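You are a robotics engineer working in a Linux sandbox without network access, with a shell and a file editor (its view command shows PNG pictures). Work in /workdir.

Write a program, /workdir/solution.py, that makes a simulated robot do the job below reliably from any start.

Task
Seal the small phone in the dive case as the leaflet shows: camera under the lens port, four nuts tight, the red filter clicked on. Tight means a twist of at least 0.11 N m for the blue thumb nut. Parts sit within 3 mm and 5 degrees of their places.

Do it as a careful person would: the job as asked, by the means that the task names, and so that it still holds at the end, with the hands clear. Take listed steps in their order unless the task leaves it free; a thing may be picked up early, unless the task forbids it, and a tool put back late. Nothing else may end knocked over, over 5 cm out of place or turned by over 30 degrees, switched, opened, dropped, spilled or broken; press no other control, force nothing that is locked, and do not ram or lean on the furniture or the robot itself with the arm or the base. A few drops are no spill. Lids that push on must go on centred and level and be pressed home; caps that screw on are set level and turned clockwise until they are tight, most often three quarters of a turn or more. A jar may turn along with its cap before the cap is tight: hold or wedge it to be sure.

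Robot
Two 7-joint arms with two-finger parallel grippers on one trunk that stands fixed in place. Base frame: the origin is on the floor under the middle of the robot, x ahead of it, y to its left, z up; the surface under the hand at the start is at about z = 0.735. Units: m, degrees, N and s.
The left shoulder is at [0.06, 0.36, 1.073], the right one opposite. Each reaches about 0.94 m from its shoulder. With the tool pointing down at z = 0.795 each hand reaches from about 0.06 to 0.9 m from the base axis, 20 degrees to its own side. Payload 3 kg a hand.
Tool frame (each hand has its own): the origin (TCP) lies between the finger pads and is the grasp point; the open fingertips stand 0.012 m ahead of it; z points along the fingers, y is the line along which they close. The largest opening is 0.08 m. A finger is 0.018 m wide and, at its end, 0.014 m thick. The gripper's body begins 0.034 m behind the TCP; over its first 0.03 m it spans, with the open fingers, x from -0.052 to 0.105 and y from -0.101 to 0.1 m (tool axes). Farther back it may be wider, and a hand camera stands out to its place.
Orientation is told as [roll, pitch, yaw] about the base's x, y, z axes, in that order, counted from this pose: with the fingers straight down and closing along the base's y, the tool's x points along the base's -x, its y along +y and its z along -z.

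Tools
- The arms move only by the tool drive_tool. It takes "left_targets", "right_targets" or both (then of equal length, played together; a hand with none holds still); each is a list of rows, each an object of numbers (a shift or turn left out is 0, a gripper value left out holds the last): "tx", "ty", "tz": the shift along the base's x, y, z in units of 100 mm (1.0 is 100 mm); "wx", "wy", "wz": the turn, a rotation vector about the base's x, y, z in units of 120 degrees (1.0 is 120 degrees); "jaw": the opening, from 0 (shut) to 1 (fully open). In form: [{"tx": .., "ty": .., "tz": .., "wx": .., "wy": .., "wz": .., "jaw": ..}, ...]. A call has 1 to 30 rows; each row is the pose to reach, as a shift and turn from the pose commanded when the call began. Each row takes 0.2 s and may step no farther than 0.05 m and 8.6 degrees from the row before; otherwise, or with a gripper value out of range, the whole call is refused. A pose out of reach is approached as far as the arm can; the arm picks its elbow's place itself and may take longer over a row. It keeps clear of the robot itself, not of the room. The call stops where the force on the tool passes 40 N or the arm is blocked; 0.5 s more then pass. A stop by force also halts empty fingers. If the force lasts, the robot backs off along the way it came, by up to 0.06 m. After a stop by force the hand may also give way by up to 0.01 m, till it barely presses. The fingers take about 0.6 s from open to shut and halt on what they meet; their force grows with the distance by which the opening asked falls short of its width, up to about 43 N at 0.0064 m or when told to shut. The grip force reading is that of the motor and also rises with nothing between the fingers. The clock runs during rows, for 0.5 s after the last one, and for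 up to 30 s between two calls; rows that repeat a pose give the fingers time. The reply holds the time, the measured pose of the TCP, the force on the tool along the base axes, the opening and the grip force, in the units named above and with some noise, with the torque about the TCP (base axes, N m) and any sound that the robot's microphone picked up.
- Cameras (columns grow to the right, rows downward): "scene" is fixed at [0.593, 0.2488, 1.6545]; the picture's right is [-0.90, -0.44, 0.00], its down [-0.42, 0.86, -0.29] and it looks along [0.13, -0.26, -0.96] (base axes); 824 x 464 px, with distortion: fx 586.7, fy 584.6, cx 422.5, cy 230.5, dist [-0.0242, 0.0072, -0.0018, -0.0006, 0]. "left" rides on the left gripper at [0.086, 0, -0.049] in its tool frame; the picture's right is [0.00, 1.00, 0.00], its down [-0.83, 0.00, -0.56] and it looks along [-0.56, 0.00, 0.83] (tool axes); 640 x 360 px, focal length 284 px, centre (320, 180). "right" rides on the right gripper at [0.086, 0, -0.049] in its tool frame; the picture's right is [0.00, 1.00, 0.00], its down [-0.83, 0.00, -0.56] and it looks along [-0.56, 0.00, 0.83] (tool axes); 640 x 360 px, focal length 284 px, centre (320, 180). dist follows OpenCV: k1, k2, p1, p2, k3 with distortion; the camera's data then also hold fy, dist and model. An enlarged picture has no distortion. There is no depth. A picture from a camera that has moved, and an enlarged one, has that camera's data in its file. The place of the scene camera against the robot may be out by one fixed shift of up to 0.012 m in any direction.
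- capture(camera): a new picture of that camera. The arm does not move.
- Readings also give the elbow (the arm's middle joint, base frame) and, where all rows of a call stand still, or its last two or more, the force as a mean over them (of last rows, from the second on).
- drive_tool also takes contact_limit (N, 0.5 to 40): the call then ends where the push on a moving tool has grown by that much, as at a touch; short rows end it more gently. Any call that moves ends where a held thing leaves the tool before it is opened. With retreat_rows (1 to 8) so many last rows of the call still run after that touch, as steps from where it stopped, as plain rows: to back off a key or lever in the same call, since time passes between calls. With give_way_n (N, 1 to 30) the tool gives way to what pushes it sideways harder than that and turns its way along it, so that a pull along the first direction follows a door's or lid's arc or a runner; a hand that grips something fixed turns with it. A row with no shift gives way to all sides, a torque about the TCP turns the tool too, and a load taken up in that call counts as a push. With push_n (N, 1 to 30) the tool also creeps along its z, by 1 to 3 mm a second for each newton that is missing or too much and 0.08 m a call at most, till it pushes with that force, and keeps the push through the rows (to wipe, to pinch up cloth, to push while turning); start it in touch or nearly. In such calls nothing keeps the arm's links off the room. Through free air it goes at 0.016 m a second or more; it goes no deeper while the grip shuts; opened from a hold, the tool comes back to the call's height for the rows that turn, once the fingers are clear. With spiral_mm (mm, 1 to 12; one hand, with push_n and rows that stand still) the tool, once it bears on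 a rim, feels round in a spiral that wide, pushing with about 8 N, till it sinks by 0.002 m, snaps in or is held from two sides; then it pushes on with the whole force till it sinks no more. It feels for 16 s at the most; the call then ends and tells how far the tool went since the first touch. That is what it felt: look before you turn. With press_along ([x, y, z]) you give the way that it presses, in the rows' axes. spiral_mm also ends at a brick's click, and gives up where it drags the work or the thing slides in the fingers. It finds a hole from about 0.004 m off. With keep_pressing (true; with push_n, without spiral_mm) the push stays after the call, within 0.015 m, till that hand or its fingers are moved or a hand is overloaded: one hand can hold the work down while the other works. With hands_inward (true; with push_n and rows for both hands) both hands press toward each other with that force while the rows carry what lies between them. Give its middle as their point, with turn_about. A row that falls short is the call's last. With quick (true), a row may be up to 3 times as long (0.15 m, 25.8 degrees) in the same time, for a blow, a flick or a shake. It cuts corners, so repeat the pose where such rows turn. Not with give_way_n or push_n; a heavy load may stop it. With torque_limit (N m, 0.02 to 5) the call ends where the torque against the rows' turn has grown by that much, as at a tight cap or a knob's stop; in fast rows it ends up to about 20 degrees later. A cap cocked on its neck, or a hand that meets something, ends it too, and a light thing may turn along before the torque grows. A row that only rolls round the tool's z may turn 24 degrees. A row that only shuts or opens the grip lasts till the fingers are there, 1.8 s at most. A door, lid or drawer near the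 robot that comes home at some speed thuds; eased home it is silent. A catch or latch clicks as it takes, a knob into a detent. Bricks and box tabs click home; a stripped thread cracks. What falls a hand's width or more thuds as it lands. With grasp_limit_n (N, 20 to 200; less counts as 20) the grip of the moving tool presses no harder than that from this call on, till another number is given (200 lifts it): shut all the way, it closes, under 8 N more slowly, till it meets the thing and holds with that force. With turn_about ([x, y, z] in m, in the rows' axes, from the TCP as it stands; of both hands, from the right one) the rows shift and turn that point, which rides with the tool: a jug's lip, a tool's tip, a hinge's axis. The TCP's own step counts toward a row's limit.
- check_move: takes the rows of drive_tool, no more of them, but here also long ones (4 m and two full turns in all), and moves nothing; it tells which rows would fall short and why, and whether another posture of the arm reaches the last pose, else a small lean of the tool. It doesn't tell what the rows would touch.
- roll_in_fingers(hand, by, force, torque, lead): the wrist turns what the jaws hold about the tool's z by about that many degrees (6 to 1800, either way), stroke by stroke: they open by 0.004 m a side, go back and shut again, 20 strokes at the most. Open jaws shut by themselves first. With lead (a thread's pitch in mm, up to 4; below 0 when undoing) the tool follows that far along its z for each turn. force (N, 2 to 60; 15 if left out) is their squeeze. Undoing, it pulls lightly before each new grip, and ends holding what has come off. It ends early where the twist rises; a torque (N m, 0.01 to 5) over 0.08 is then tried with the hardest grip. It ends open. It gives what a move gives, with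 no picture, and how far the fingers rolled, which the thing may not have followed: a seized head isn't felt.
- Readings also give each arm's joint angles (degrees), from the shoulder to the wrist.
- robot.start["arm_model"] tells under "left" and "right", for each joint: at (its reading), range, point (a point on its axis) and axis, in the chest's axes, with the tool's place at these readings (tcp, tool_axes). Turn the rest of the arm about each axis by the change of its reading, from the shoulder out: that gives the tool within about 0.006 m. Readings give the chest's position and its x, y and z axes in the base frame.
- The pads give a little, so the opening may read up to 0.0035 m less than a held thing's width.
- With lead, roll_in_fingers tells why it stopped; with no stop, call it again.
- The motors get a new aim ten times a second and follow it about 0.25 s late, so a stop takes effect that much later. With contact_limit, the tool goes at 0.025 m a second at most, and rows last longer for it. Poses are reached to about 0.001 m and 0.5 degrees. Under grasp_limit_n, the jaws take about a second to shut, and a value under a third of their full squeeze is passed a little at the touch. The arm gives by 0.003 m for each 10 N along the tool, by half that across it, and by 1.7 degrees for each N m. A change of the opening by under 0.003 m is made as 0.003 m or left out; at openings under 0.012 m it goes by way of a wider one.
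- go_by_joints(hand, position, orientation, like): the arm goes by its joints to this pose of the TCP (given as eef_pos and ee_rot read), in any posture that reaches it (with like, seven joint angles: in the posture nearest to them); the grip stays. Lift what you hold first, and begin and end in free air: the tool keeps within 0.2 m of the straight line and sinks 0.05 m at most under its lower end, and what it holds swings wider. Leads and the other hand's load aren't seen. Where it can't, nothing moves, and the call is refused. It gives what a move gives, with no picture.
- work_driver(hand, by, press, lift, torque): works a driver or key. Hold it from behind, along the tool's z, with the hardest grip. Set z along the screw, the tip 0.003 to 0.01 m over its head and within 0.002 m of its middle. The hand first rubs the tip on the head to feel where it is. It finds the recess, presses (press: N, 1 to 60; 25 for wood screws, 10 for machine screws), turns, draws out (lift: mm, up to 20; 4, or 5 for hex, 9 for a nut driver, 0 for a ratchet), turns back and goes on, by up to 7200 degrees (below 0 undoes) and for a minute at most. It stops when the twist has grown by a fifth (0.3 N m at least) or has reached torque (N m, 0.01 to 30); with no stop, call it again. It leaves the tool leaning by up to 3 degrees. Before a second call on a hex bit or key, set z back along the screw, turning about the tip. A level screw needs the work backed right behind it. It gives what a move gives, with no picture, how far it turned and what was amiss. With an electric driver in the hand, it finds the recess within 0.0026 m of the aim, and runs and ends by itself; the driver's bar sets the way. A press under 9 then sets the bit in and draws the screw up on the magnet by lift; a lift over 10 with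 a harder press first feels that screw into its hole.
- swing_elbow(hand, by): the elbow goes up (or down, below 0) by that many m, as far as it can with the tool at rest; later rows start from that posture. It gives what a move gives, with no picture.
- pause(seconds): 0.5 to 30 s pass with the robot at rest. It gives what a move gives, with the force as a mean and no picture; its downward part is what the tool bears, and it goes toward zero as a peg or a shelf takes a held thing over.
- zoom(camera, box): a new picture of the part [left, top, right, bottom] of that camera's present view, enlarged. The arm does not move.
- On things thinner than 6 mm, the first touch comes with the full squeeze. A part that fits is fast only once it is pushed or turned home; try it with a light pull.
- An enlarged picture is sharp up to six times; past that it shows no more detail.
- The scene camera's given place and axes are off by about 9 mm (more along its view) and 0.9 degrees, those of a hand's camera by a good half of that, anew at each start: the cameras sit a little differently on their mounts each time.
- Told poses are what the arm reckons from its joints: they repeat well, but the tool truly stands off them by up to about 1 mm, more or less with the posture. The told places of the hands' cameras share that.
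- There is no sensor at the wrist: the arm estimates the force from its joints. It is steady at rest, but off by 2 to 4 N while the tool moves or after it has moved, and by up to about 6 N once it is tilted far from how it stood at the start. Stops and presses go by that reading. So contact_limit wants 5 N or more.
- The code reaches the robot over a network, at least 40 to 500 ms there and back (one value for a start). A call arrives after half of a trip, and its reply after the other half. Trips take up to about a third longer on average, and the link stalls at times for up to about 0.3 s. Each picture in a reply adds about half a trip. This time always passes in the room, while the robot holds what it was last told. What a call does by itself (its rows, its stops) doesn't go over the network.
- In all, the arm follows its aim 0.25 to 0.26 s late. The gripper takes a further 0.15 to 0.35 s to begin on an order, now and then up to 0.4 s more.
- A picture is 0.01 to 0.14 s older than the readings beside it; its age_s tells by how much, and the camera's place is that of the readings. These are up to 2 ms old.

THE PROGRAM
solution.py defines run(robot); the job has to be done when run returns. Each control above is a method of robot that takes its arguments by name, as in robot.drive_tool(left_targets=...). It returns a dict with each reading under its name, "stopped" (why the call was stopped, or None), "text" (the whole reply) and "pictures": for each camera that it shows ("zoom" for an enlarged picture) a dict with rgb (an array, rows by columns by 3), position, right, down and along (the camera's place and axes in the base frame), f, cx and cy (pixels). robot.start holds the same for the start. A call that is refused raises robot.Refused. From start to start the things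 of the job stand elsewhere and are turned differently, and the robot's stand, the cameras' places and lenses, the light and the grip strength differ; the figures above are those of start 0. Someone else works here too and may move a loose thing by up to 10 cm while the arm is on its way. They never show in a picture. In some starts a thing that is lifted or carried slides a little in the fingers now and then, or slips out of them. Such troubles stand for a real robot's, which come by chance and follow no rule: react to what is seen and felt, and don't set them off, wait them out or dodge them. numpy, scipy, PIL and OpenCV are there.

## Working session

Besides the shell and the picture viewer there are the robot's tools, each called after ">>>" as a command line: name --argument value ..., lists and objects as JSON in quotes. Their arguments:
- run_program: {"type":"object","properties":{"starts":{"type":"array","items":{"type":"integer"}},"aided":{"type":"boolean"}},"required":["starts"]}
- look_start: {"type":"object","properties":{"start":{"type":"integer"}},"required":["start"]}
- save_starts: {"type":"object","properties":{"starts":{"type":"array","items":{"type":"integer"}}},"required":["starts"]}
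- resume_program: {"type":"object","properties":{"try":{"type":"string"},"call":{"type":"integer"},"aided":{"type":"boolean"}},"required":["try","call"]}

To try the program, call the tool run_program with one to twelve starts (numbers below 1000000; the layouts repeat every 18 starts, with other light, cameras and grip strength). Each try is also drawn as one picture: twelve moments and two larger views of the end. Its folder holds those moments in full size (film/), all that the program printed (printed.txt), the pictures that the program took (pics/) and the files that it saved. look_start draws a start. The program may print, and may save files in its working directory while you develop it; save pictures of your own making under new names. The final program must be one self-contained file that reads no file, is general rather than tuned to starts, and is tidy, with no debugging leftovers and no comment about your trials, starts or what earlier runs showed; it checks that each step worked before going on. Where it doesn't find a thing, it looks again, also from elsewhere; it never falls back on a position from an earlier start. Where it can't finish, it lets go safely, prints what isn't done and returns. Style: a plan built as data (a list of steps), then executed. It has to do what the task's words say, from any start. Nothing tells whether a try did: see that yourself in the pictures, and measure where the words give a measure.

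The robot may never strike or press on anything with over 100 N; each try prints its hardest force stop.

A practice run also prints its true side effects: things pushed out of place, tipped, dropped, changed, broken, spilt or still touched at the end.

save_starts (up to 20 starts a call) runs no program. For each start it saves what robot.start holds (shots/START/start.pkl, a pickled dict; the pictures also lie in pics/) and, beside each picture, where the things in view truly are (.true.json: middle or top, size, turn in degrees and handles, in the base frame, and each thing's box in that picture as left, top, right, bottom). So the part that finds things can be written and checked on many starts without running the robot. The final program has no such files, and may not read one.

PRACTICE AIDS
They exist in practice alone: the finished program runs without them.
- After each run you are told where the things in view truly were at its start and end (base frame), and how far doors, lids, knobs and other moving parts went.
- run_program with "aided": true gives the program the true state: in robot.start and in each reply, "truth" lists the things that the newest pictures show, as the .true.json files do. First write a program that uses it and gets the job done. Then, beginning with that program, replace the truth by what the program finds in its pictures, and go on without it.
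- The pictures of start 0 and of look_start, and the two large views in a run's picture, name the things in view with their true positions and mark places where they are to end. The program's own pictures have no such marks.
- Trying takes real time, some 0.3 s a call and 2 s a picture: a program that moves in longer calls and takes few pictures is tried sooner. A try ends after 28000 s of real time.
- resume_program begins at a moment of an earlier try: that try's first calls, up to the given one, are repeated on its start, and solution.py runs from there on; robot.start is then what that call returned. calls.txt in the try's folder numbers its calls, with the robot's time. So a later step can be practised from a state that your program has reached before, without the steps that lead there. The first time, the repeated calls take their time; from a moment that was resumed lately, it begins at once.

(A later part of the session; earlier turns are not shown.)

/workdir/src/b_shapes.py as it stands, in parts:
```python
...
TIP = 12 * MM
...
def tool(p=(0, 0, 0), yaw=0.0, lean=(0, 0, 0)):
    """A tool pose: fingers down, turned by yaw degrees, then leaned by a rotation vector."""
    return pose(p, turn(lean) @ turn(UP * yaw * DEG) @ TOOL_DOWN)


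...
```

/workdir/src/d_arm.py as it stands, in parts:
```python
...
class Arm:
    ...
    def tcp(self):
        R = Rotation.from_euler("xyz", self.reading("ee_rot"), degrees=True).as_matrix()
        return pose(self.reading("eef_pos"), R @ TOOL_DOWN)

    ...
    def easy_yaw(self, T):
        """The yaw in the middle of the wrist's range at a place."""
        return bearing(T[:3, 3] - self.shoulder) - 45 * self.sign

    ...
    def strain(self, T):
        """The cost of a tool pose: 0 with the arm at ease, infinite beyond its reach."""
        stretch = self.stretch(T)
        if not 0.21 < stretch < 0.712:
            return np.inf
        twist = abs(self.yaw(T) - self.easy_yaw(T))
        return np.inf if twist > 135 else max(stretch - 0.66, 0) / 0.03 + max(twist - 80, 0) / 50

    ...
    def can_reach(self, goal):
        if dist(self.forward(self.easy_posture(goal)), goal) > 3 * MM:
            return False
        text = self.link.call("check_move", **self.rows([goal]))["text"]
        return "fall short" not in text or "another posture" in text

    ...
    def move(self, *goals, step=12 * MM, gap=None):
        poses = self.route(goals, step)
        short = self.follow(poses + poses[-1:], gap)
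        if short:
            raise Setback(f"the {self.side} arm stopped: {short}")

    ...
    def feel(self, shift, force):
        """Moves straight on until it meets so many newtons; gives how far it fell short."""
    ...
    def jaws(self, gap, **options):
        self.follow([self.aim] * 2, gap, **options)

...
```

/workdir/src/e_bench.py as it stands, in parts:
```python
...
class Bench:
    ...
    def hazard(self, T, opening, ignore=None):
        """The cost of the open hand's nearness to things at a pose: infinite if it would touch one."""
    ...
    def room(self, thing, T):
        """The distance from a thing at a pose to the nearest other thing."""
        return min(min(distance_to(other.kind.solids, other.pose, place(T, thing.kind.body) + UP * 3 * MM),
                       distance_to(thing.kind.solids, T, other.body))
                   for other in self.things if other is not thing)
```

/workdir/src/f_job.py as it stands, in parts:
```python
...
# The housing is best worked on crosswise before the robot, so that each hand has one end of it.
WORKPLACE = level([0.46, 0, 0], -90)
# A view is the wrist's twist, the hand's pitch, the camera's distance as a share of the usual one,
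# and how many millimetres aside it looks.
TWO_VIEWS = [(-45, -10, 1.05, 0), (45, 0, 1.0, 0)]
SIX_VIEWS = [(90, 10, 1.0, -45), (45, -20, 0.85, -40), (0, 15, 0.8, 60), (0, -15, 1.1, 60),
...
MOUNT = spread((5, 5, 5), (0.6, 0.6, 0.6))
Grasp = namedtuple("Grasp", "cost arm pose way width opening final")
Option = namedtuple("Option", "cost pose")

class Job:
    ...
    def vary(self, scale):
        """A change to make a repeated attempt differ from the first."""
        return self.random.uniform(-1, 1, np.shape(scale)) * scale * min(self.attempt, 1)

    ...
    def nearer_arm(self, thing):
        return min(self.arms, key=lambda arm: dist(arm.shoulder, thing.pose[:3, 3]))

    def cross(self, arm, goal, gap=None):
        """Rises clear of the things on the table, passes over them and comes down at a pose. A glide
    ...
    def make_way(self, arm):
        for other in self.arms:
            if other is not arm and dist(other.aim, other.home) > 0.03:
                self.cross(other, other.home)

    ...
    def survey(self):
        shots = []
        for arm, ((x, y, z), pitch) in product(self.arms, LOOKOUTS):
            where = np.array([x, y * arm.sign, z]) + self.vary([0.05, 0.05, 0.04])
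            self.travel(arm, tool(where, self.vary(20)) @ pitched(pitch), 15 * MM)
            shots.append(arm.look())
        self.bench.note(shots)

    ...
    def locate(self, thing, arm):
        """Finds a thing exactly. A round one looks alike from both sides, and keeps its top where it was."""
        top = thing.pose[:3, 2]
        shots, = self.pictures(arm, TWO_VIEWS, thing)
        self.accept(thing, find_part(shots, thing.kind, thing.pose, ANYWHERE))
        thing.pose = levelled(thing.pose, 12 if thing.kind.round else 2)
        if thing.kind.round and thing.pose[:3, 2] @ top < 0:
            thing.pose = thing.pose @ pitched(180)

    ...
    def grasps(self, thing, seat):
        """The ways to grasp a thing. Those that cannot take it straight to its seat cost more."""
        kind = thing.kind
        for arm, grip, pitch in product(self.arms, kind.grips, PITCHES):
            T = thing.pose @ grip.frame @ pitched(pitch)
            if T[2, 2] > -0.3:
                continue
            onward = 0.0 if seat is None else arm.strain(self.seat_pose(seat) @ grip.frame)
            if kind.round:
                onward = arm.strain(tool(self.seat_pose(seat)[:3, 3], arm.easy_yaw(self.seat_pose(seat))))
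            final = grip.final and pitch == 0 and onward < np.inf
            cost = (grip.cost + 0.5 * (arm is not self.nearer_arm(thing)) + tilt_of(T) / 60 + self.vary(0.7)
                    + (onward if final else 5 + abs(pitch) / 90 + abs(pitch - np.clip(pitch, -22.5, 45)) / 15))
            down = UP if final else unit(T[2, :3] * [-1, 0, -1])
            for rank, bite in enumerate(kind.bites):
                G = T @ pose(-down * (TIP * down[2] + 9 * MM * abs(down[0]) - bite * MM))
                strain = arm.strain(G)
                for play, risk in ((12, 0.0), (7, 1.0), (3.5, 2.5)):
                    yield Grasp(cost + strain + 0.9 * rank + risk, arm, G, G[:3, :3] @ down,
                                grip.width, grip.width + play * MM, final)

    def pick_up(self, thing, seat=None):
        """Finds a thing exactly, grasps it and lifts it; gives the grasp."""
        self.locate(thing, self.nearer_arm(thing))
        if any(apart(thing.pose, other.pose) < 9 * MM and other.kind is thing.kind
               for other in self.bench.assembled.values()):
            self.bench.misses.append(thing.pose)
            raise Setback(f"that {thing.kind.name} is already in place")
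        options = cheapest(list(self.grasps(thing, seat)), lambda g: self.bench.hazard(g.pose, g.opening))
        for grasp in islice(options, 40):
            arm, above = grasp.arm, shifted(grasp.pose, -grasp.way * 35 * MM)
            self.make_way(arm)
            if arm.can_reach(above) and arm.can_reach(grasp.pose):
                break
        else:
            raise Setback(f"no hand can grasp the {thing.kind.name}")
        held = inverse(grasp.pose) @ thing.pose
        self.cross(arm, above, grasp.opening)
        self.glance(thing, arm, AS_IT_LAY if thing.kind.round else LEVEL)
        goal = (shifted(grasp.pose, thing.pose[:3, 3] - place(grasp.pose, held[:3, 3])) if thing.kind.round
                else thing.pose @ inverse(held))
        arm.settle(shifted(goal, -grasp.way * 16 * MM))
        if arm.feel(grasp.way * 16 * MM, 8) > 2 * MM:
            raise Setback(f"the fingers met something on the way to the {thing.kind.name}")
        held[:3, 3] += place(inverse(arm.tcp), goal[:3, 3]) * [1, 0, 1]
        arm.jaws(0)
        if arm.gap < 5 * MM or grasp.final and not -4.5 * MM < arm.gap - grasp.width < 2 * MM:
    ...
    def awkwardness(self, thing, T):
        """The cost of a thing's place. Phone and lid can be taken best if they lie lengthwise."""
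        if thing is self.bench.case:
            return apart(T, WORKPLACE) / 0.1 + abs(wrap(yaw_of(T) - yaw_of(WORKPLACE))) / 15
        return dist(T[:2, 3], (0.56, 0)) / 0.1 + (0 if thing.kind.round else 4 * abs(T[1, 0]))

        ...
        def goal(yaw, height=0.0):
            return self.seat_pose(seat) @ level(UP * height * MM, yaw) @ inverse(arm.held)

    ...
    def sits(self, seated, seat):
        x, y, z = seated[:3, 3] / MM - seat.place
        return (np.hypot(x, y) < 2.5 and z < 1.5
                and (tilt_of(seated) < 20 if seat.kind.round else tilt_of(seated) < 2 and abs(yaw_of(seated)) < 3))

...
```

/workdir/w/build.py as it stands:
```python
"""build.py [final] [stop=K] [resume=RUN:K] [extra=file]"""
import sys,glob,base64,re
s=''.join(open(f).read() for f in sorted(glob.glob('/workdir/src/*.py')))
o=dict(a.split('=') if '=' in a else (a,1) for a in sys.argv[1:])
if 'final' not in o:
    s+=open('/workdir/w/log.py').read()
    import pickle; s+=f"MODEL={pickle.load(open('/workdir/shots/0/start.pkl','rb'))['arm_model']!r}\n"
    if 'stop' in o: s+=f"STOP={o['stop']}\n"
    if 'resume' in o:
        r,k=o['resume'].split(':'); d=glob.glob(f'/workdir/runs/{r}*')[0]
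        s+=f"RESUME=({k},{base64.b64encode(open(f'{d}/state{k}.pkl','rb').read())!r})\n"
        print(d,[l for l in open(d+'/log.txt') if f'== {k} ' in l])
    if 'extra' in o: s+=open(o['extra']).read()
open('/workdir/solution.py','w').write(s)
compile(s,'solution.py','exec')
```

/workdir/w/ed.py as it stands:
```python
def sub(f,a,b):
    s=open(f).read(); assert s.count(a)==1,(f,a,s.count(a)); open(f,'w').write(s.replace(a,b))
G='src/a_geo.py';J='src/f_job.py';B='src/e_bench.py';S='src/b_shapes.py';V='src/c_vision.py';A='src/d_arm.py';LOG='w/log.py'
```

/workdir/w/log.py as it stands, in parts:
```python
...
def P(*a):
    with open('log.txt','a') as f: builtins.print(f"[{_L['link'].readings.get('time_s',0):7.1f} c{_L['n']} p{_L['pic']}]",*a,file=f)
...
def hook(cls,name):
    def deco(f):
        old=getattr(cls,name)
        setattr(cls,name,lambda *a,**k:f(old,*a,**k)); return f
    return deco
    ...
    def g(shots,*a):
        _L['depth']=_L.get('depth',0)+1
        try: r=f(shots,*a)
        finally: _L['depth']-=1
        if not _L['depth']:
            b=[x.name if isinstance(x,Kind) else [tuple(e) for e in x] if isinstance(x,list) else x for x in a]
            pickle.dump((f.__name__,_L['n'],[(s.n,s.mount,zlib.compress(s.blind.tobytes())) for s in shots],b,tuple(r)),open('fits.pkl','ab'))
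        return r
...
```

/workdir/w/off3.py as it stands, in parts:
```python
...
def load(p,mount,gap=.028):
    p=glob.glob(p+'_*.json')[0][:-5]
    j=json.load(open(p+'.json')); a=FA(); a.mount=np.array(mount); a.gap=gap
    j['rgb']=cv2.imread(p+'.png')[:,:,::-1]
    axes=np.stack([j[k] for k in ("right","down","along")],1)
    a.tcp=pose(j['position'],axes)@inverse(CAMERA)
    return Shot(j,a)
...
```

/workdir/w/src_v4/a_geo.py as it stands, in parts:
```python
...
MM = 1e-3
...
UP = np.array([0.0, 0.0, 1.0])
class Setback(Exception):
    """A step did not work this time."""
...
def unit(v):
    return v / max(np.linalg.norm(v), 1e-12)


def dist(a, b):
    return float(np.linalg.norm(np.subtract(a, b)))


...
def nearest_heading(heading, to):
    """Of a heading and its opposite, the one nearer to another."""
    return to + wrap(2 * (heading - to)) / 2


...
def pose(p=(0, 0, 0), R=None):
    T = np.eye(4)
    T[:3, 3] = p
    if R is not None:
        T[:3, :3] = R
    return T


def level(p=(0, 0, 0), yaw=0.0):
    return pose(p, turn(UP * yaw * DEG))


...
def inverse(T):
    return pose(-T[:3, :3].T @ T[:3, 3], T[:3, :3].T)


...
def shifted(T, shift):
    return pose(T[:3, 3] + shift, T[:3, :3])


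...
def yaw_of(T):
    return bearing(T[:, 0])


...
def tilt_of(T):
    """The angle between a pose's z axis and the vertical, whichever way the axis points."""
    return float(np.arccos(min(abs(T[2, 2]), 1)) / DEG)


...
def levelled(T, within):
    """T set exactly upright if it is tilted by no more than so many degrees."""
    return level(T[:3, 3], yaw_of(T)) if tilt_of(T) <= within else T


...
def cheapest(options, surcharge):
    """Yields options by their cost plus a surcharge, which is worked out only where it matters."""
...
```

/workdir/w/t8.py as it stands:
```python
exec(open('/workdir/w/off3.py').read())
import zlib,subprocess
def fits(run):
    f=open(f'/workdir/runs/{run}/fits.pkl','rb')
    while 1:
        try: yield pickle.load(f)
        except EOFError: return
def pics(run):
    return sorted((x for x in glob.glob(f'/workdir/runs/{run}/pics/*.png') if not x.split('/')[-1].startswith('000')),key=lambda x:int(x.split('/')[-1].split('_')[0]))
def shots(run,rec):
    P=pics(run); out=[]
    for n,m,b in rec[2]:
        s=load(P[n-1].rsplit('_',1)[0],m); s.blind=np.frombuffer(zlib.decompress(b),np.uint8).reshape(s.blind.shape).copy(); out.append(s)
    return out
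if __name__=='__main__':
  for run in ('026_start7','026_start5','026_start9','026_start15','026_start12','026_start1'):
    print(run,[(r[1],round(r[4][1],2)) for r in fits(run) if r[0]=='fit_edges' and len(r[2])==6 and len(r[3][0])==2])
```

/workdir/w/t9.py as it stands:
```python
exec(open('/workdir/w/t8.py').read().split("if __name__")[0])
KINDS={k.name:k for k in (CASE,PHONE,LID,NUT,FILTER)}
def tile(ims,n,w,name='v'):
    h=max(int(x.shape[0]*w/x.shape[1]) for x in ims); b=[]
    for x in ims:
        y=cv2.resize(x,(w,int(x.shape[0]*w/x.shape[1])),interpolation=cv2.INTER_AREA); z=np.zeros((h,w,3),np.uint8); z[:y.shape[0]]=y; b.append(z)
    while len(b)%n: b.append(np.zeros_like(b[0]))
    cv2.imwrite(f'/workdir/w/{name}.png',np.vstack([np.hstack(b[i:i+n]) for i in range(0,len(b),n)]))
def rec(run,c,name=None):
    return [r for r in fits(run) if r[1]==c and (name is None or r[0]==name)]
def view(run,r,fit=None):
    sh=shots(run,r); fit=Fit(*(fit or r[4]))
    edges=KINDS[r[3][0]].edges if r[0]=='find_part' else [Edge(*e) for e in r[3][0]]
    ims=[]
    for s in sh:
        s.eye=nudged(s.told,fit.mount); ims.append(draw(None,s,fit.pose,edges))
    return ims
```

View /workdir/w/v.png

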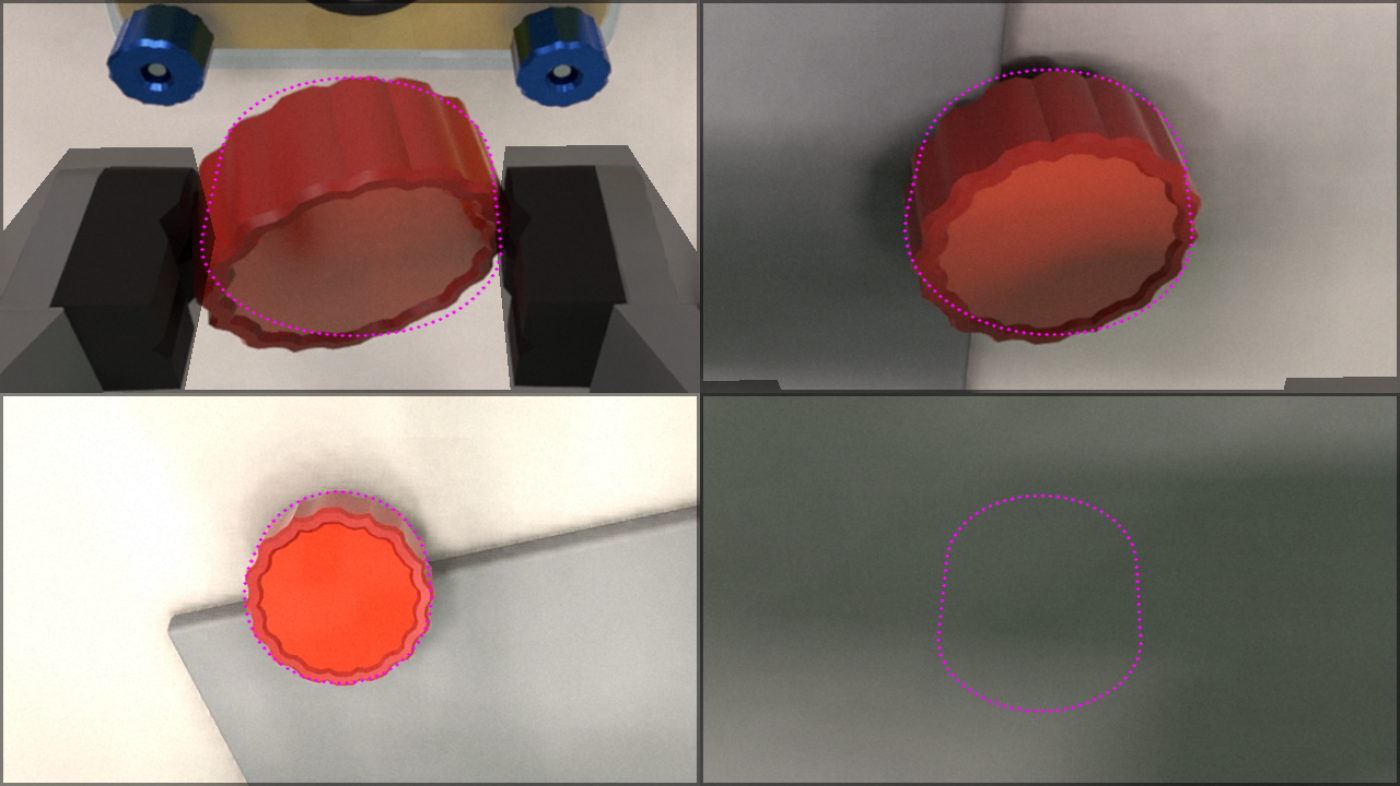

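```bash
cd /workdir && grep -h -A0 "fit filter" runs/03[356]*/log.txt | awk '$0~/ 74[0-9]\.[0-9]\]/' | sed 's/.* \(74[0-9.]*\) *\] .*tilt \([0-9.]*\).*/\1:\2/' | grep -v ":0.0$" | sort -t: -k2 -n | tr '\n' ' '; python - <<'E'
exec(open('w/ed.py').read())
sub(J,"levelled(thing.pose, 12 if thing.kind.round else 2)","levelled(thing.pose, 200 / thing.kind.patch.width if thing.kind.round else 2)")
sub(J,'''                and (tilt_of(seated) < 20 if seat.kind.round else tilt_of(seated) < 2 and abs(yaw_of(seated)) < 3))''',
'''                and (tilt_of(seated) < 20 if seat.kind.round else tilt_of(seated) < 5 and abs(yaw_of(seated)) < 3))''')
sub(J,'''    def pick_up(self, thing, seat=None):''','''    def choose_grasp(self, thing, seat):
        """The best grasp that is clear of other things and within reach, or None."""
        refused = []
        for grasp in cheapest(list(self.grasps(thing, seat)), lambda g: self.bench.hazard(g.pose, g.opening)):
            if not any(g.arm is grasp.arm and dist(g.pose, grasp.pose) < 0.1 for g in refused):
                self.make_way(grasp.arm)
                if grasp.arm.can_reach(grasp.above) and grasp.arm.can_reach(grasp.pose):
                    return grasp
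                refused.append(grasp)
            if len(refused) > 100:
                break
        return None

    def shoves(self, arm, thing):
        """The poses from which the closed fingers can push a thing, each with the way that they go."""
        bench, body, middle = self.bench, thing.body, thing.body.mean(0)
        for heading in yaw_of(thing.pose) + np.arange(0, 360, 30 if thing.kind.round else 90):
            way = level(yaw=heading)[:3, 0]
            along = (body - middle) @ way
            start = tool(middle + way * (along.min() - 14 * MM), nearest_heading(heading, arm.easy_yaw(thing.pose)))
            start[2, 3] = body[along < along.min() + 6 * MM, 2].max() + TIP - 4 * MM
            end, pushed = shifted(start, way * SHOVE), shifted(thing.pose, way * SHOVE)
            yield Shove(arm.strain(start) + bench.hazard(start, 0) + bench.hazard(end, 0, thing) + self.vary(1.0)
                        + 2 * np.exp(-bench.room(thing, pushed) / (15 * MM)) + dist(pushed[:2, 3], MIDDLE) / 0.05,
                        start, way)

    def shove(self, thing):
        """Pushes a thing a little way toward where there is room to grasp it."""
        arm = self.nearer_arm(thing)
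        self.make_way(arm)
        for shove in cheapest(list(self.shoves(arm, thing)), lambda _: 0):
            if arm.can_reach(shove.pose):
                self.cross(arm, shifted(shove.pose, UP * 20 * MM), 0)
                if arm.feel(-UP * 20 * MM, 8) < 2 * MM:
                    arm.feel(shove.way * SHOVE, 8)
                    arm.move(shifted(arm.aim, -shove.way * 3 * MM))
                return

    def pick_up(self, thing, seat=None):''')
sub(J,'''        options = cheapest(list(self.grasps(thing, seat)), lambda g: self.bench.hazard(g.pose, g.opening))
        for grasp in islice(options, 40):
            arm, above = grasp.arm, shifted(grasp.pose, -grasp.way * 35 * MM)
            self.make_way(arm)
            if arm.can_reach(above) and arm.can_reach(grasp.pose):
                break
        else:
            raise Setback(f"no hand can grasp the {thing.kind.name}")
        held = inverse(grasp.pose) @ thing.pose
        self.cross(arm, above, grasp.opening)
''','''        grasp = self.choose_grasp(thing, seat)
        if grasp is None:
            self.shove(thing)
            raise Setback(f"no hand could grasp the {thing.kind.name} as it lay")
        arm, held = grasp.arm, inverse(grasp.pose) @ thing.pose
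        self.cross(arm, grasp.above, grasp.opening)
''')
sub(J,'''                strain = arm.strain(G)
                for play, risk in ((12, 0.0), (7, 1.0), (3.5, 2.5)):
                    yield Grasp(cost + strain + 0.9 * rank + risk, arm, G, G[:3, :3] @ down,
''','''                strain, above = arm.strain(G), G @ pose(-down * 35 * MM)
                for play, risk in ((12, 0.0), (7, 1.0), (3.5, 2.5)):
                    yield Grasp(cost + strain + 0.9 * rank + risk, arm, G, above, G[:3, :3] @ down,
''')
sub(J,'''"cost arm pose way width opening final")
''','''"cost arm pose above way width opening final")
Shove = namedtuple("Shove", "cost pose way")
''')
sub(J,'''WORKPLACE = level([0.46, 0, 0], -90)
''','''WORKPLACE = level([0.46, 0, 0], -90)
# Other things are put down, or pushed by a SHOVE at a time, toward the MIDDLE of both hands' reach.
MIDDLE, SHOVE = (0.56, 0), 30 * MM
''')
sub(J,"dist(T[:2, 3], (0.56, 0)) / 0.1","dist(T[:2, 3], MIDDLE) / 0.1")
E
cat > w/x5.py <<'E'
_r0=run
def run(robot):
    global _restore
    old=_restore
    def new(job,s):
        old(job,s); job.survey()
    _restore=new
    _r0(robot)
E
python w/build.py resume=036_start45:5 stop=6 extra=w/x5.py; sed -n 250,254p runs/036_start45/calls.txt | cut -c1-100
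```

```text
747.8:0.2 747.6:0.3 748.9:0.9 747.2:1.2 747.6:1.4 747.7:1.5 747.2:1.6 747.2:1.8 747.9:2.1 748.7:2.1 747.4:2.2 747.3:2.3 747.4:2.3 747.6:2.3 747.1:2.6 747.6:3.0 745.8:3.2 746.3:3.2 747.9:3.2 746.2:3.9 746.6:4.2 743.7:10.4 745.8:11.7 745.8:11.7 745.5:13.2 745.6:13.2 745.2:15.5 745.3:15.5 745.5:16.7 745.6:16.7 746.8:18.0 746.8:18.0 746.2:18.4 746.3:18.4 746.5:19.0 746.6:19.0 747.7:19.4 747.9:19.4 746.4:23.3 746.6:23.3 /workdir/runs/036_start45 ["[  287.0 c210 p60] == 5 lay the phone in, camera at the port's end  (real 150 s, table 735.6)\n"]
250 342.8 s capture
251 344.8 s go_by_joints
252 345.0 s capture
253 347.9 s go_by_joints
254 348.2 s check_move
```

>>> resume_program --try "036_start45" --call 252

```text
start 45: the program ran to its end; ended at 487 s after 98 calls; force stops 0; side effects: none; picture: runs/037_start45/film.png
truly, at the start (base frame, m): dive housing middle [0.558, -0.184, 0.756], turned -3.0 degrees; small teal phone middle [0.765, -0.079, 0.745], turned -171.0 degrees; clear housing lid middle [0.72, -0.339, 0.75], turned -147.0 degrees; blue thumb nut middle [0.62, -0.023, 0.746], turned 73.0 degrees; blue thumb nut middle [0.575, 0.062, 0.746], turned 47.0 degrees; blue thumb nut middle [0.614, 0.048, 0.746], turned -16.0 degrees; blue thumb nut middle [0.833, -0.051, 0.744], turned 108.0 degrees; red lens filter middle [0.549, 0.12, 0.745], turned 119.0 degrees; dive case board middle [0.69, -0.145, 0.738], turned -90.0 degrees
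truly, at the end (base frame, m): dive housing middle [0.398, 0.014, 0.75], turned 180.0 degrees; small teal phone middle [0.399, 0.007, 0.743], turned 180.0 degrees; clear housing lid middle [0.72, -0.339, 0.75], turned -147.0 degrees; blue thumb nut middle [0.62, -0.023, 0.746], turned 73.0 degrees; blue thumb nut middle [0.573, 0.064, 0.746], turned 50.0 degrees; blue thumb nut middle [0.614, 0.048, 0.746], turned -16.0 degrees; blue thumb nut middle [0.833, -0.051, 0.744], turned 109.0 degrees; red lens filter middle [0.549, 0.12, 0.745], turned 119.0 degrees; dive case board middle [0.69, -0.145, 0.738], turned -90.0 degrees
Setback at 'lay the phone in, camera at the port's end': no hand could grasp the phone as it lay
Done: the phone is sealed in, four nuts are tight and the filter is clicked on.
```

```bash
cd /workdir && cut -c1-170 runs/037_start45/log.txt; cat w/x4.py
```

```text
[  364.5 c18 p8]   board q 0.87
[  364.5 c18 p8]   board [ 689.1 -144.   735.6] yaw -0.0 tilt 0.0 | housing [396.   7.]; phone [549.  25.]; lid [ 706. -317.]; nut [614.  49.]; nut [620. -22.]; nut [829.
[  364.5 c18 p8] == 5 lay the phone in, camera at the port's end  (real 8 s, table 735.6)
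[  375.3 c25 p10]   fit phone q 1.00 [550.9  25.5 744.6] yaw -77.5 tilt 19.9 | d [2.  0.3 3. ] 
[  387.2 c30 p10]    feel left 20.0 short 0.0 F [-1.8 -2.5  3.9] gap 0.0
[  392.9 c32 p10]    feel left 30.0 short 0.0 F [ 1.1 -1.1  2.2] gap 0.0
[  394.1 c33 p10] Setback at 'lay the phone in, camera at the port's end': no hand could grasp the phone as it lay
[  428.2 c57 p18]   board q 0.88
[  428.2 c57 p18]   board [ 688.8 -144.5  735.6] yaw -0.0 tilt 0.0 | housing [396.   7.]; phone [543.  24.]; lid [ 706. -318.]; nut [573.  64.]; nut [620. -22.]; nut [614
[  439.9 c64 p20]   fit housing q 0.78 [397.7   7.1 735. ] yaw -89.9 tilt 0.1 | d [ 1.5  0.2 -0.2] 
[  447.8 c70 p22]   fit phone q 0.97 [545.4  24.5 739.6] yaw -74.4 tilt 6.6 | d [ 2.   0.3 -2. ] 
[  453.9 c76 p23]   fit phone q 1.00 [545.   25.1 740.3] yaw -74.5 tilt 6.7 | d [-0.4  0.6  0.7] 
[  458.7 c78 p23]    feel left 16.0 short 0.0 F [-0.6 -2.9  2.4] gap 0.0678
[  462.5 c80 p23]   grasp phone left cost 0.7 final True lean 7 yaw -74 stretch 0.495 open 68 gap 55.2 grip 31.6 held [-0.9  0.  14.9] 0
[  468.0 c84 p24]   fit phone q 1.00 [398.2   7.1 774.4] yaw -90.1 tilt 0.4 | d [-0.1  0.   0.5] 
[  468.0 c85 p25]   fit housing q 0.96 [397.2   7.3 735.2] yaw -90.0 tilt 0.0 | d [-0.5  0.3  0.3] 
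[  473.9 c87 p25]    feel left 18.0 short 2.4 F [ 0.  -0.3  3.3] gap 0.0552
[  486.5 c98 p29]   fit housing q 0.84 [398.2   7.2 735.2] yaw -90.1 tilt 0.1 | d [ 0.9 -0.1 -0. ] 
[  486.5 c98 p29]   fit phone q 1.00 [398.8   7.1 739.4] yaw -90.0 tilt 0.2 | d [ 1.5 -0.2  0.1] 
[  486.5 c98 p29]   measured phone [0.1 0.6 4.2] yaw 0.1 tilt 0.2
[  486.5 c98 p29] Done: the phone is sealed in, four nuts are tight and the filter is clicked on.
[  486.5 c98 p29] end real 49 s
def run(robot):
    _L.update(n=0,pic=0,t0=time.time()); robot.start.setdefault("arm_model",MODEL)
    job=Job(robot); l,r=job.arms; _L['link']=l.link
    for a in (l,r): print(a.side,show(a.tcp),a.reading('joint angles'),a.reading('elbow'),a.easy_posture(a.tcp).round())
    robot.capture(camera='scene')
    def lean(T,by): return backed(backed(T,-TIP)@pitched(by),TIP)
    def probe():
        for by in (22,28,34,40):
            t=l.link.call('check_move',**l.rows(l.route([lean(l.aim,by)],.004)))['text']; print('  left by',by,t[:140].replace('\n',' '))
    probe()
    for k in range(2):
        r.move(shifted(lean(r.aim,-4),UP*.0006),step=.004); print('right',show(r.tcp),r.reading('joint angles')); probe()
```

```bash
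cd /workdir && cat > w/x6.py <<'E'
_dropped=set()
@hook(Job,'travel')
def _(old,self,arm,goal,gap=None):
    key=(arm.load.kind.name,len(self.bench.assembled)) if arm.load else None
    if key and key not in _dropped and key[1] in (0,1,2,4,5,6):
        _dropped.add(key); rng=np.random.default_rng(int(abs(goal[0,3])*1e7)+key[1])
        back=unit((arm.aim-goal)[:3,3]*[1,1,0])*rng.uniform(0,0.13)
        old(self,arm,shifted(goal,back+UP*0.008)); P('  DROP',key,(back*1e3).round())
        t=arm.load; arm.load=None; arm.jaws(min(arm.gap+0.012,0.08)); t.pose=arm.tcp@arm.held
        raise Setback('dropped on purpose')
    old(self,arm,goal,gap)
PLAN=[s for s in PLAN if not s.task.startswith('tighten')]
_p0=print
def print(*a):
    (P if 'Setback' in a[0] else _p0)(*a)
E
python w/build.py extra=w/x6.py
```

```text
(no output)
```

>>> run_program --starts '[0,2,3,5,6,7,9,11,12,14]' --aided true

```text
start 0: the program ran to its end; ended at 576 s after 388 calls; force stops 0; side effects: none; picture: runs/038_start0/film.png
truly, at the start (base frame, m): dive housing middle [0.741, 0.0, 0.756], turned -93.0 degrees; small teal phone middle [0.696, 0.119, 0.745], turned 85.0 degrees; clear housing lid middle [0.71, -0.15, 0.75], turned -92.0 degrees; blue thumb nut middle [0.664, 0.269, 0.745], turned 28.0 degrees; blue thumb nut middle [0.691, 0.229, 0.746], turned 174.0 degrees; blue thumb nut middle [0.611, 0.237, 0.746], turned -15.0 degrees; blue thumb nut middle [0.862, 0.109, 0.746], turned 175.0 degrees; red lens filter middle [0.617, -0.009, 0.747], turned -2.0 degrees; dive case board middle [0.734, 0.0, 0.738], turned -93.0 degrees
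truly, at the end (base frame, m): dive housing middle [0.462, -0.008, 0.75], turned -179.0 degrees; small teal phone middle [0.476, -0.016, 0.749], turned -178.0 degrees; clear housing lid middle [0.71, -0.15, 0.75], turned -92.0 degrees; blue thumb nut middle [0.664, 0.269, 0.745], turned 28.0 degrees; blue thumb nut middle [0.691, 0.229, 0.746], turned 174.0 degrees; blue thumb nut middle [0.611, 0.237, 0.746], turned -15.0 degrees; blue thumb nut middle [0.862, 0.109, 0.746], turned 175.0 degrees; red lens filter middle [0.617, -0.009, 0.747], turned -2.0 degrees
Not done: lay the phone in, camera at the port's end; put the lid on, port over the camera; set nut 1 on its stud; screw nut 1 down; set nut 2 on its

start 2: the program ran to its end; ended at 2082 s after 1205 calls; force stops 0; side effects: none; picture: runs/038_start2/film.png
truly, at the start (base frame, m): dive housing middle [0.638, 0.124, 0.756], turned -93.0 degrees; small teal phone middle [0.679, 0.31, 0.745], turned 148.0 degrees; clear housing lid middle [0.574, -0.11, 0.75], turned 43.0 degrees; blue thumb nut middle [0.587, 0.203, 0.746], turned -178.0 degrees; blue thumb nut middle [0.584, 0.322, 0.746], turned 0.0 degrees; blue thumb nut middle [0.496, 0.307, 0.743], turned -63.0 degrees; blue thumb nut middle [0.772, 0.265, 0.746], turned 95.0 degrees; red lens filter middle [0.499, 0.237, 0.747], turned 172.0 degrees; dive case leaflet middle [0.921, -0.022, 0.868], turned -93.0 degrees; dive case board middle [0.631, 0.125, 0.738], turned -93.0 degrees
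truly, at the end (base frame, m): dive housing middle [0.388, -0.011, 0.75], turned 175.0 degrees; small teal phone middle [0.387, -0.018, 0.743], turned 175.0 degrees; clear housing lid middle [0.387, -0.018, 0.76], turned 175.0 degrees; blue thumb nut middle [0.418, -0.094, 0.761], turned 86.0 degrees; blue thumb nut middle [0.432, 0.051, 0.761], turned -160.0 degrees; blue thumb nut middle [0.356, 0.058, 0.761], turned 17.0 degrees; blue thumb nut middle [0.343, -0.087, 0.761], turned -121.0 degrees; red lens filter middle [0.389, -0.026, 0.769], turned -7.0 degrees; dive case board middle [0.631, 0.125, 0.738], turned -93.0 degrees
Not done: set the filter on the port; click the filter on; draw the hands back

start 3: the program ran to its end; ended at 2564 s after 1487 calls; force stops 0; side effects: none; picture: runs/038_start3/film.png
truly, at the start (base frame, m): dive housing middle [0.647, -0.095, 0.756], turned -90.0 degrees; small teal phone middle [0.606, 0.024, 0.745], turned -64.0 degrees; clear housing lid middle [0.685, -0.292, 0.75], turned 144.0 degrees; blue thumb nut middle [0.579, 0.148, 0.746], turned 17.0 degrees; blue thumb nut middle [0.571, 0.104, 0.746], turned -84.0 degrees; blue thumb nut middle [0.635, 0.16, 0.746], turned 147.0 degrees; blue thumb nut middle [0.774, 0.015, 0.746], turned 173.0 degrees; red lens filter middle [0.737, 0.14, 0.747], turned 40.0 degrees; dive case board middle [0.64, -0.095, 0.738], turned -90.0 degrees
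truly, at the end (base frame, m): dive housing middle [0.42, -0.002, 0.75], turned 176.0 degrees; small teal phone middle [0.419, -0.009, 0.743], turned 177.0 degrees; clear housing lid middle [0.419, -0.009, 0.76], turned 176.0 degrees; blue thumb nut middle [0.386, 0.066, 0.761], turned -36.0 degrees; blue thumb nut middle [0.453, -0.084, 0.761], turned 164.0 degrees; blue thumb nut middle [0.462, 0.061, 0.761], turned -13.0 degrees; blue thumb nut middle [0.377, -0.08, 0.761], turned -65.0 degrees; red lens filter middle [0.571, -0.006, 0.747], turned 6.0 degrees; short pink lead middle [0.519, 0.688, 0.737]; dive case board middle [0.64, -0.095, 0.738], turned -90.0 degrees; narrow pink plug middle [0.602, 0.669, 0.739], turned -90.0 degrees
Not done: set the filter on the port; click the filter on; draw the hands back

start 5: the program ran to its end; ended at 537 s after 395 calls; force stops 0; side effects: none; picture: runs/038_start5/film.png
truly, at the start (base frame, m): dive housing middle [0.791, -0.051, 0.756], turned -13.0 degrees; small teal phone middle [0.776, 0.137, 0.745], turned 98.0 degrees; clear housing lid middle [0.671, -0.236, 0.75], turned -115.0 degrees; blue thumb nut middle [0.774, 0.262, 0.744], turned 123.0 degrees; blue thumb nut middle [0.609, 0.028, 0.746], turned -48.0 degrees; blue thumb nut middle [0.596, -0.027, 0.746], turned -156.0 degrees; blue thumb nut middle [0.84, 0.215, 0.746], turned -145.0 degrees; red lens filter middle [0.616, 0.161, 0.747], turned 59.0 degrees; dive case board middle [0.723, -0.005, 0.738], turned -92.0 degrees
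truly, at the end (base frame, m): dive housing middle [0.451, 0.013, 0.75], turned 180.0 degrees; small teal phone middle [0.455, 0.004, 0.748], turned -175.0 degrees; clear housing lid middle [0.671, -0.236, 0.75], turned -115.0 degrees; blue thumb nut middle [0.774, 0.262, 0.744], turned 123.0 degrees; blue thumb nut middle [0.609, 0.028, 0.746], turned -48.0 degrees; blue thumb nut middle [0.596, -0.027, 0.746], turned -156.0 degrees; blue thumb nut middle [0.84, 0.215, 0.746], turned -145.0 degrees; red lens filter middle [0.616, 0.161, 0.747], turned 59.0 degrees
Not done: lay the phone in, camera at the port's end; put the lid on, port over the camera; set nut 1 on its stud; screw nut 1 down; set nut 2 on its

start 6: the program ran to its end; ended at 1883 s after 896 calls; force stops 0; side effects: none; picture: runs/038_start6/film.png
truly, at the start (base frame, m): dive housing middle [0.556, -0.005, 0.756], turned 110.0 degrees; small teal phone middle [0.634, 0.119, 0.745], turned -89.0 degrees; clear housing lid middle [0.615, -0.204, 0.75], turned -21.0 degrees; blue thumb nut middle [0.736, 0.239, 0.746], turned -90.0 degrees; blue thumb nut middle [0.528, 0.158, 0.746], turned -94.0 degrees; blue thumb nut middle [0.575, 0.182, 0.746], turned -145.0 degrees; blue thumb nut middle [0.784, 0.077, 0.74], turned -25.0 degrees; red lens filter middle [0.626, 0.257, 0.746], turned 126.0 degrees; dive case board middle [0.622, -0.012, 0.738], turned -89.0 degrees; dive case leaflet middle [0.914, 0.048, 0.868], turned -88.0 degrees
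truly, at the end (base frame, m): dive housing middle [0.406, 0.01, 0.75], turned 176.0 degrees; small teal phone middle [0.405, 0.002, 0.743], turned 176.0 degrees; clear housing lid middle [0.405, 0.002, 0.76], turned 176.0 degrees; blue thumb nut middle [0.448, 0.073, 0.761], turned 155.0 degrees; blue thumb nut middle [0.439, -0.073, 0.761], turned -73.0 degrees; blue thumb nut middle [0.372, 0.078, 0.761], turned -79.0 degrees; blue thumb nut middle [0.363, -0.068, 0.761], turned -111.0 degrees; red lens filter middle [0.402, -0.041, 0.764], turned 81.0 degrees
Done: the phone is sealed in, four nuts are tight and the filter is clicked on.

start 7: the program ran to its end; ended at 471 s after 395 calls; force stops 0; side effects: none; picture: runs/038_start7/film.png
truly, at the start (base frame, m): dive housing middle [0.65, -0.011, 0.756], turned -93.0 degrees; small teal phone middle [0.681, 0.141, 0.745], turned 91.0 degrees; clear housing lid middle [0.686, -0.207, 0.75], turned 147.0 degrees; blue thumb nut middle [0.533, 0.072, 0.746], turned 127.0 degrees; blue thumb nut middle [0.512, 0.031, 0.746], turned 70.0 degrees; blue thumb nut middle [0.526, 0.232, 0.746], turned 157.0 degrees; blue thumb nut middle [0.784, 0.01, 0.744], turned -109.0 degrees; red lens filter middle [0.524, 0.163, 0.747], turned 35.0 degrees; dive case board middle [0.642, -0.01, 0.738], turned -93.0 degrees; dive case leaflet middle [0.941, -0.022, 0.868], turned -82.0 degrees
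truly, at the end (base frame, m): dive housing middle [0.411, 0.008, 0.75], turned 180.0 degrees; small teal phone middle [0.437, 0.013, 0.755], turned 174.0 degrees; clear housing lid middle [0.686, -0.207, 0.75], turned 147.0 degrees; blue thumb nut middle [0.533, 0.072, 0.746], turned 127.0 degrees; blue thumb nut middle [0.512, 0.031, 0.746], turned 70.0 degrees; blue thumb nut middle [0.526, 0.232, 0.746], turned 157.0 degrees; blue thumb nut middle [0.784, 0.01, 0.744], turned -110.0 degrees; red lens filter middle [0.524, 0.163, 0.747], turned 35.0 degrees
Not done: lay the phone in, camera at the port's end; put the lid on, port over the camera; set nut 1 on its stud; screw nut 1 down; set nut 2 on its

start 9: the program ran to its end; ended at 513 s after 443 calls; force stops 0; side effects: none; picture: runs/038_start9/film.png
truly, at the start (base frame, m): dive housing middle [0.558, -0.184, 0.756], turned -3.0 degrees; small teal phone middle [0.765, -0.079, 0.745], turned -171.0 degrees; clear housing lid middle [0.72, -0.339, 0.75], turned -147.0 degrees; blue thumb nut middle [0.62, -0.023, 0.746], turned 73.0 degrees; blue thumb nut middle [0.575, 0.062, 0.746], turned 47.0 degrees; blue thumb nut middle [0.614, 0.048, 0.746], turned -16.0 degrees; blue thumb nut middle [0.833, -0.051, 0.744], turned 108.0 degrees; red lens filter middle [0.549, 0.12, 0.745], turned 119.0 degrees; dive case board middle [0.69, -0.145, 0.738], turned -90.0 degrees
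truly, at the end (base frame, m): dive housing middle [0.4, 0.012, 0.75], turned 180.0 degrees; small teal phone middle [0.41, 0.005, 0.748], turned -177.0 degrees; clear housing lid middle [0.72, -0.339, 0.75], turned -147.0 degrees; blue thumb nut middle [0.62, -0.023, 0.746], turned 73.0 degrees; blue thumb nut middle [0.575, 0.062, 0.746], turned 47.0 degrees; blue thumb nut middle [0.614, 0.048, 0.746], turned -16.0 degrees; blue thumb nut middle [0.833, -0.051, 0.744], turned 108.0 degrees; red lens filter middle [0.549, 0.12, 0.745], turned 119.0 degrees; short pink lead middle [0.568, 0.639, 0.737]; dive case board middle [0.69, -0.145, 0.738], turned -90.0 degrees; narrow pink plug middle [0.652, 0.619, 0.739], turned -90.0 degrees
Not done: lay the phone in, camera at the port's end; put the lid on, port over the camera; set nut 1 on its stud; screw nut 1 down; set nut 2 on its

start 11: the program ran to its end; ended at 443 s after 386 calls; force stops 0; side effects: none; picture: runs/038_start11/film.png
truly, at the start (base frame, m): dive housing middle [0.634, -0.093, 0.756], turned -91.0 degrees; small teal phone middle [0.625, 0.008, 0.745], turned 99.0 degrees; clear housing lid middle [0.661, -0.266, 0.75], turned 58.0 degrees; blue thumb nut middle [0.521, 0.123, 0.746], turned -114.0 degrees; blue thumb nut middle [0.57, 0.167, 0.746], turned 124.0 degrees; blue thumb nut middle [0.745, 0.145, 0.746], turned 106.0 degrees; blue thumb nut middle [0.743, -0.016, 0.746], turned -52.0 degrees; red lens filter middle [0.502, 0.057, 0.747], turned 114.0 degrees; dive case board middle [0.626, -0.093, 0.738], turned -91.0 degrees
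truly, at the end (base frame, m): dive housing middle [0.396, -0.02, 0.75], turned -180.0 degrees; small teal phone middle [0.42, -0.027, 0.75], turned -180.0 degrees; clear housing lid middle [0.661, -0.266, 0.75], turned 58.0 degrees; blue thumb nut middle [0.521, 0.123, 0.746], turned -114.0 degrees; blue thumb nut middle [0.57, 0.167, 0.746], turned 124.0 degrees; blue thumb nut middle [0.745, 0.145, 0.746], turned 106.0 degrees; blue thumb nut middle [0.743, -0.016, 0.746], turned -52.0 degrees; red lens filter middle [0.502, 0.057, 0.747], turned 114.0 degrees; dive case board middle [0.626, -0.093, 0.738], turned -91.0 degrees; short pink lead middle [0.519, 0.688, 0.737]; narrow pink plug middle [0.602, 0.669, 0.739], turned -90.0 degrees
Not done: lay the phone in, camera at the port's end; put the lid on, port over the camera; set nut 1 on its stud; screw nut 1 down; set nut 2 on its

start 12: the program ran to its end; ended at 1994 s after 964 calls; force stops 0; side effects: none; picture: runs/038_start12/film.png
truly, at the start (base frame, m): dive housing middle [0.553, 0.008, 0.756], turned 55.0 degrees; small teal phone middle [0.544, 0.222, 0.745], turned -174.0 degrees; clear housing lid middle [0.63, -0.189, 0.75], turned -173.0 degrees; blue thumb nut middle [0.705, 0.013, 0.746], turned 20.0 degrees; blue thumb nut middle [0.642, 0.201, 0.746], turned -121.0 degrees; blue thumb nut middle [0.774, 0.276, 0.743], turned -4.0 degrees; blue thumb nut middle [0.778, 0.031, 0.74], turned 172.0 degrees; red lens filter middle [0.67, 0.258, 0.747], turned -15.0 degrees; dive case board middle [0.629, 0.01, 0.738], turned -93.0 degrees
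truly, at the end (base frame, m): dive housing middle [0.419, 0.027, 0.75], turned 173.0 degrees; small teal phone middle [0.419, 0.019, 0.743], turned 173.0 degrees; clear housing lid middle [0.419, 0.02, 0.76], turned 173.0 degrees; blue thumb nut middle [0.448, -0.057, 0.761], turned -178.0 degrees; blue thumb nut middle [0.39, 0.097, 0.761], turned -77.0 degrees; blue thumb nut middle [0.42, -0.033, 0.772], turned -60.0 degrees; blue thumb nut middle [0.465, 0.088, 0.761], turned -15.0 degrees; red lens filter middle [0.67, 0.258, 0.747], turned -15.0 degrees
Not done: set nut 4 on its stud; screw nut 4 down; set the filter on the port; click the filter on; draw the hands back

start 14: the program ran to its end; ended at 1710 s after 920 calls; force stops 0; side effects: none; picture: runs/038_start14/film.png
truly, at the start (base frame, m): dive housing middle [0.51, 0.02, 0.756], turned -151.0 degrees; small teal phone middle [0.688, 0.132, 0.745], turned -93.0 degrees; clear housing lid middle [0.665, -0.263, 0.75], turned -147.0 degrees; blue thumb nut middle [0.656, -0.021, 0.746], turned -53.0 degrees; blue thumb nut middle [0.665, 0.227, 0.746], turned -171.0 degrees; blue thumb nut middle [0.701, 0.213, 0.746], turned -116.0 degrees; blue thumb nut middle [0.77, 0.21, 0.745], turned -48.0 degrees; red lens filter middle [0.617, 0.248, 0.747], turned 63.0 degrees; dive case board middle [0.637, -0.014, 0.738], turned -88.0 degrees; dive case leaflet middle [0.919, -0.03, 0.868], turned -87.0 degrees
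truly, at the end (base frame, m): dive housing middle [0.424, -0.013, 0.75], turned 176.0 degrees; small teal phone middle [0.424, -0.02, 0.743], turned 175.0 degrees; clear housing lid middle [0.424, -0.02, 0.76], turned 176.0 degrees; blue thumb nut middle [0.456, -0.096, 0.761], turned -22.0 degrees; blue thumb nut middle [0.391, 0.055, 0.761], turned 151.0 degrees; blue thumb nut middle [0.467, 0.05, 0.761], turned 76.0 degrees; blue thumb nut middle [0.381, -0.09, 0.761], turned 79.0 degrees; red lens filter middle [0.42, -0.064, 0.764], turned 91.0 degrees
Done: the phone is sealed in, four nuts are tight and the filter is clicked on.
```

```bash
cd /workdir && for s in 0 5 7 9 11; do echo start $s; awk '/DROP/,0' runs/038_start$s/log.txt | grep -E "DROP|Setback|fit phone|feel|measured|grasp " | sed "s/Setback at '.*': //" | cut -c10-120 | head -9; done; cat > w/t20.py <<'E'
exec(open('w/t9.py').read())
ims=[]
for s in (0,5,7,9,11):
    run=f'038_start{s}'
    F=[r for r in fits(run) if r[0]=='find_part' and r[3][0]=='phone']
    if len(F)>1: ims+=view(run,F[1])[:1]
    else:
        ims.append(cv2.imread([p for p in pics(run) if 'zoom' in p or 1][-1]))
tile(ims,3,530)
E
python w/t20.py
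```

```text
start 0
c180 p50]   DROP ('phone', 0) [13.  7. -0.]
c181 p50] dropped on purpose
c210 p60] the housing is not seen where it should be
c239 p70] the housing is not seen where it should be
c268 p80] the housing is not seen where it should be
c297 p90] the housing is not seen where it should be
c326 p100] the housing is not seen where it should be
c355 p110] the housing is not seen where it should be
c384 p120] the housing is not seen where it should be
start 5
c180 p50]   DROP ('phone', 0) [ 9.  3. -0.]
c181 p50] dropped on purpose
c211 p60] the housing is not seen where it should be
c241 p70] the housing is not seen where it should be
c271 p80] the housing is not seen where it should be
c301 p90] the housing is not seen where it should be
c331 p100] the housing is not seen where it should be
c361 p110] the housing is not seen where it should be
c391 p120] the housing is not seen where it should be
start 7
c180 p50]   DROP ('phone', 0) [23. 12. -0.]
c181 p50] dropped on purpose
c211 p60] the housing is not seen where it should be
c241 p70] the housing is not seen where it should be
c271 p80] the housing is not seen where it should be
c301 p90] the housing is not seen where it should be
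c331 p100] the housing is not seen where it should be
c361 p110] the housing is not seen where it should be
c391 p120] the housing is not seen where it should be
start 9
c228 p63]   DROP ('phone', 0) [16. -4. -0.]
c229 p63] dropped on purpose
c259 p73] the housing is not seen where it should be
c289 p83] the housing is not seen where it should be
c319 p93] the housing is not seen where it should be
c349 p103] the housing is not seen where it should be
c379 p113] the housing is not seen where it should be
c409 p123] the housing is not seen where it should be
c439 p133] the housing is not seen where it should be
start 11
c178 p50]   DROP ('phone', 0) [24.  4. -0.]
c179 p50] dropped on purpose
c208 p60] the housing is not seen where it should be
c237 p70] the housing is not seen where it should be
c266 p80] the housing is not seen where it should be
c295 p90] the housing is not seen where it should be
c324 p100] the housing is not seen where it should be
c353 p110] the housing is not seen where it should be
c382 p120] the housing is not seen where it should be
```

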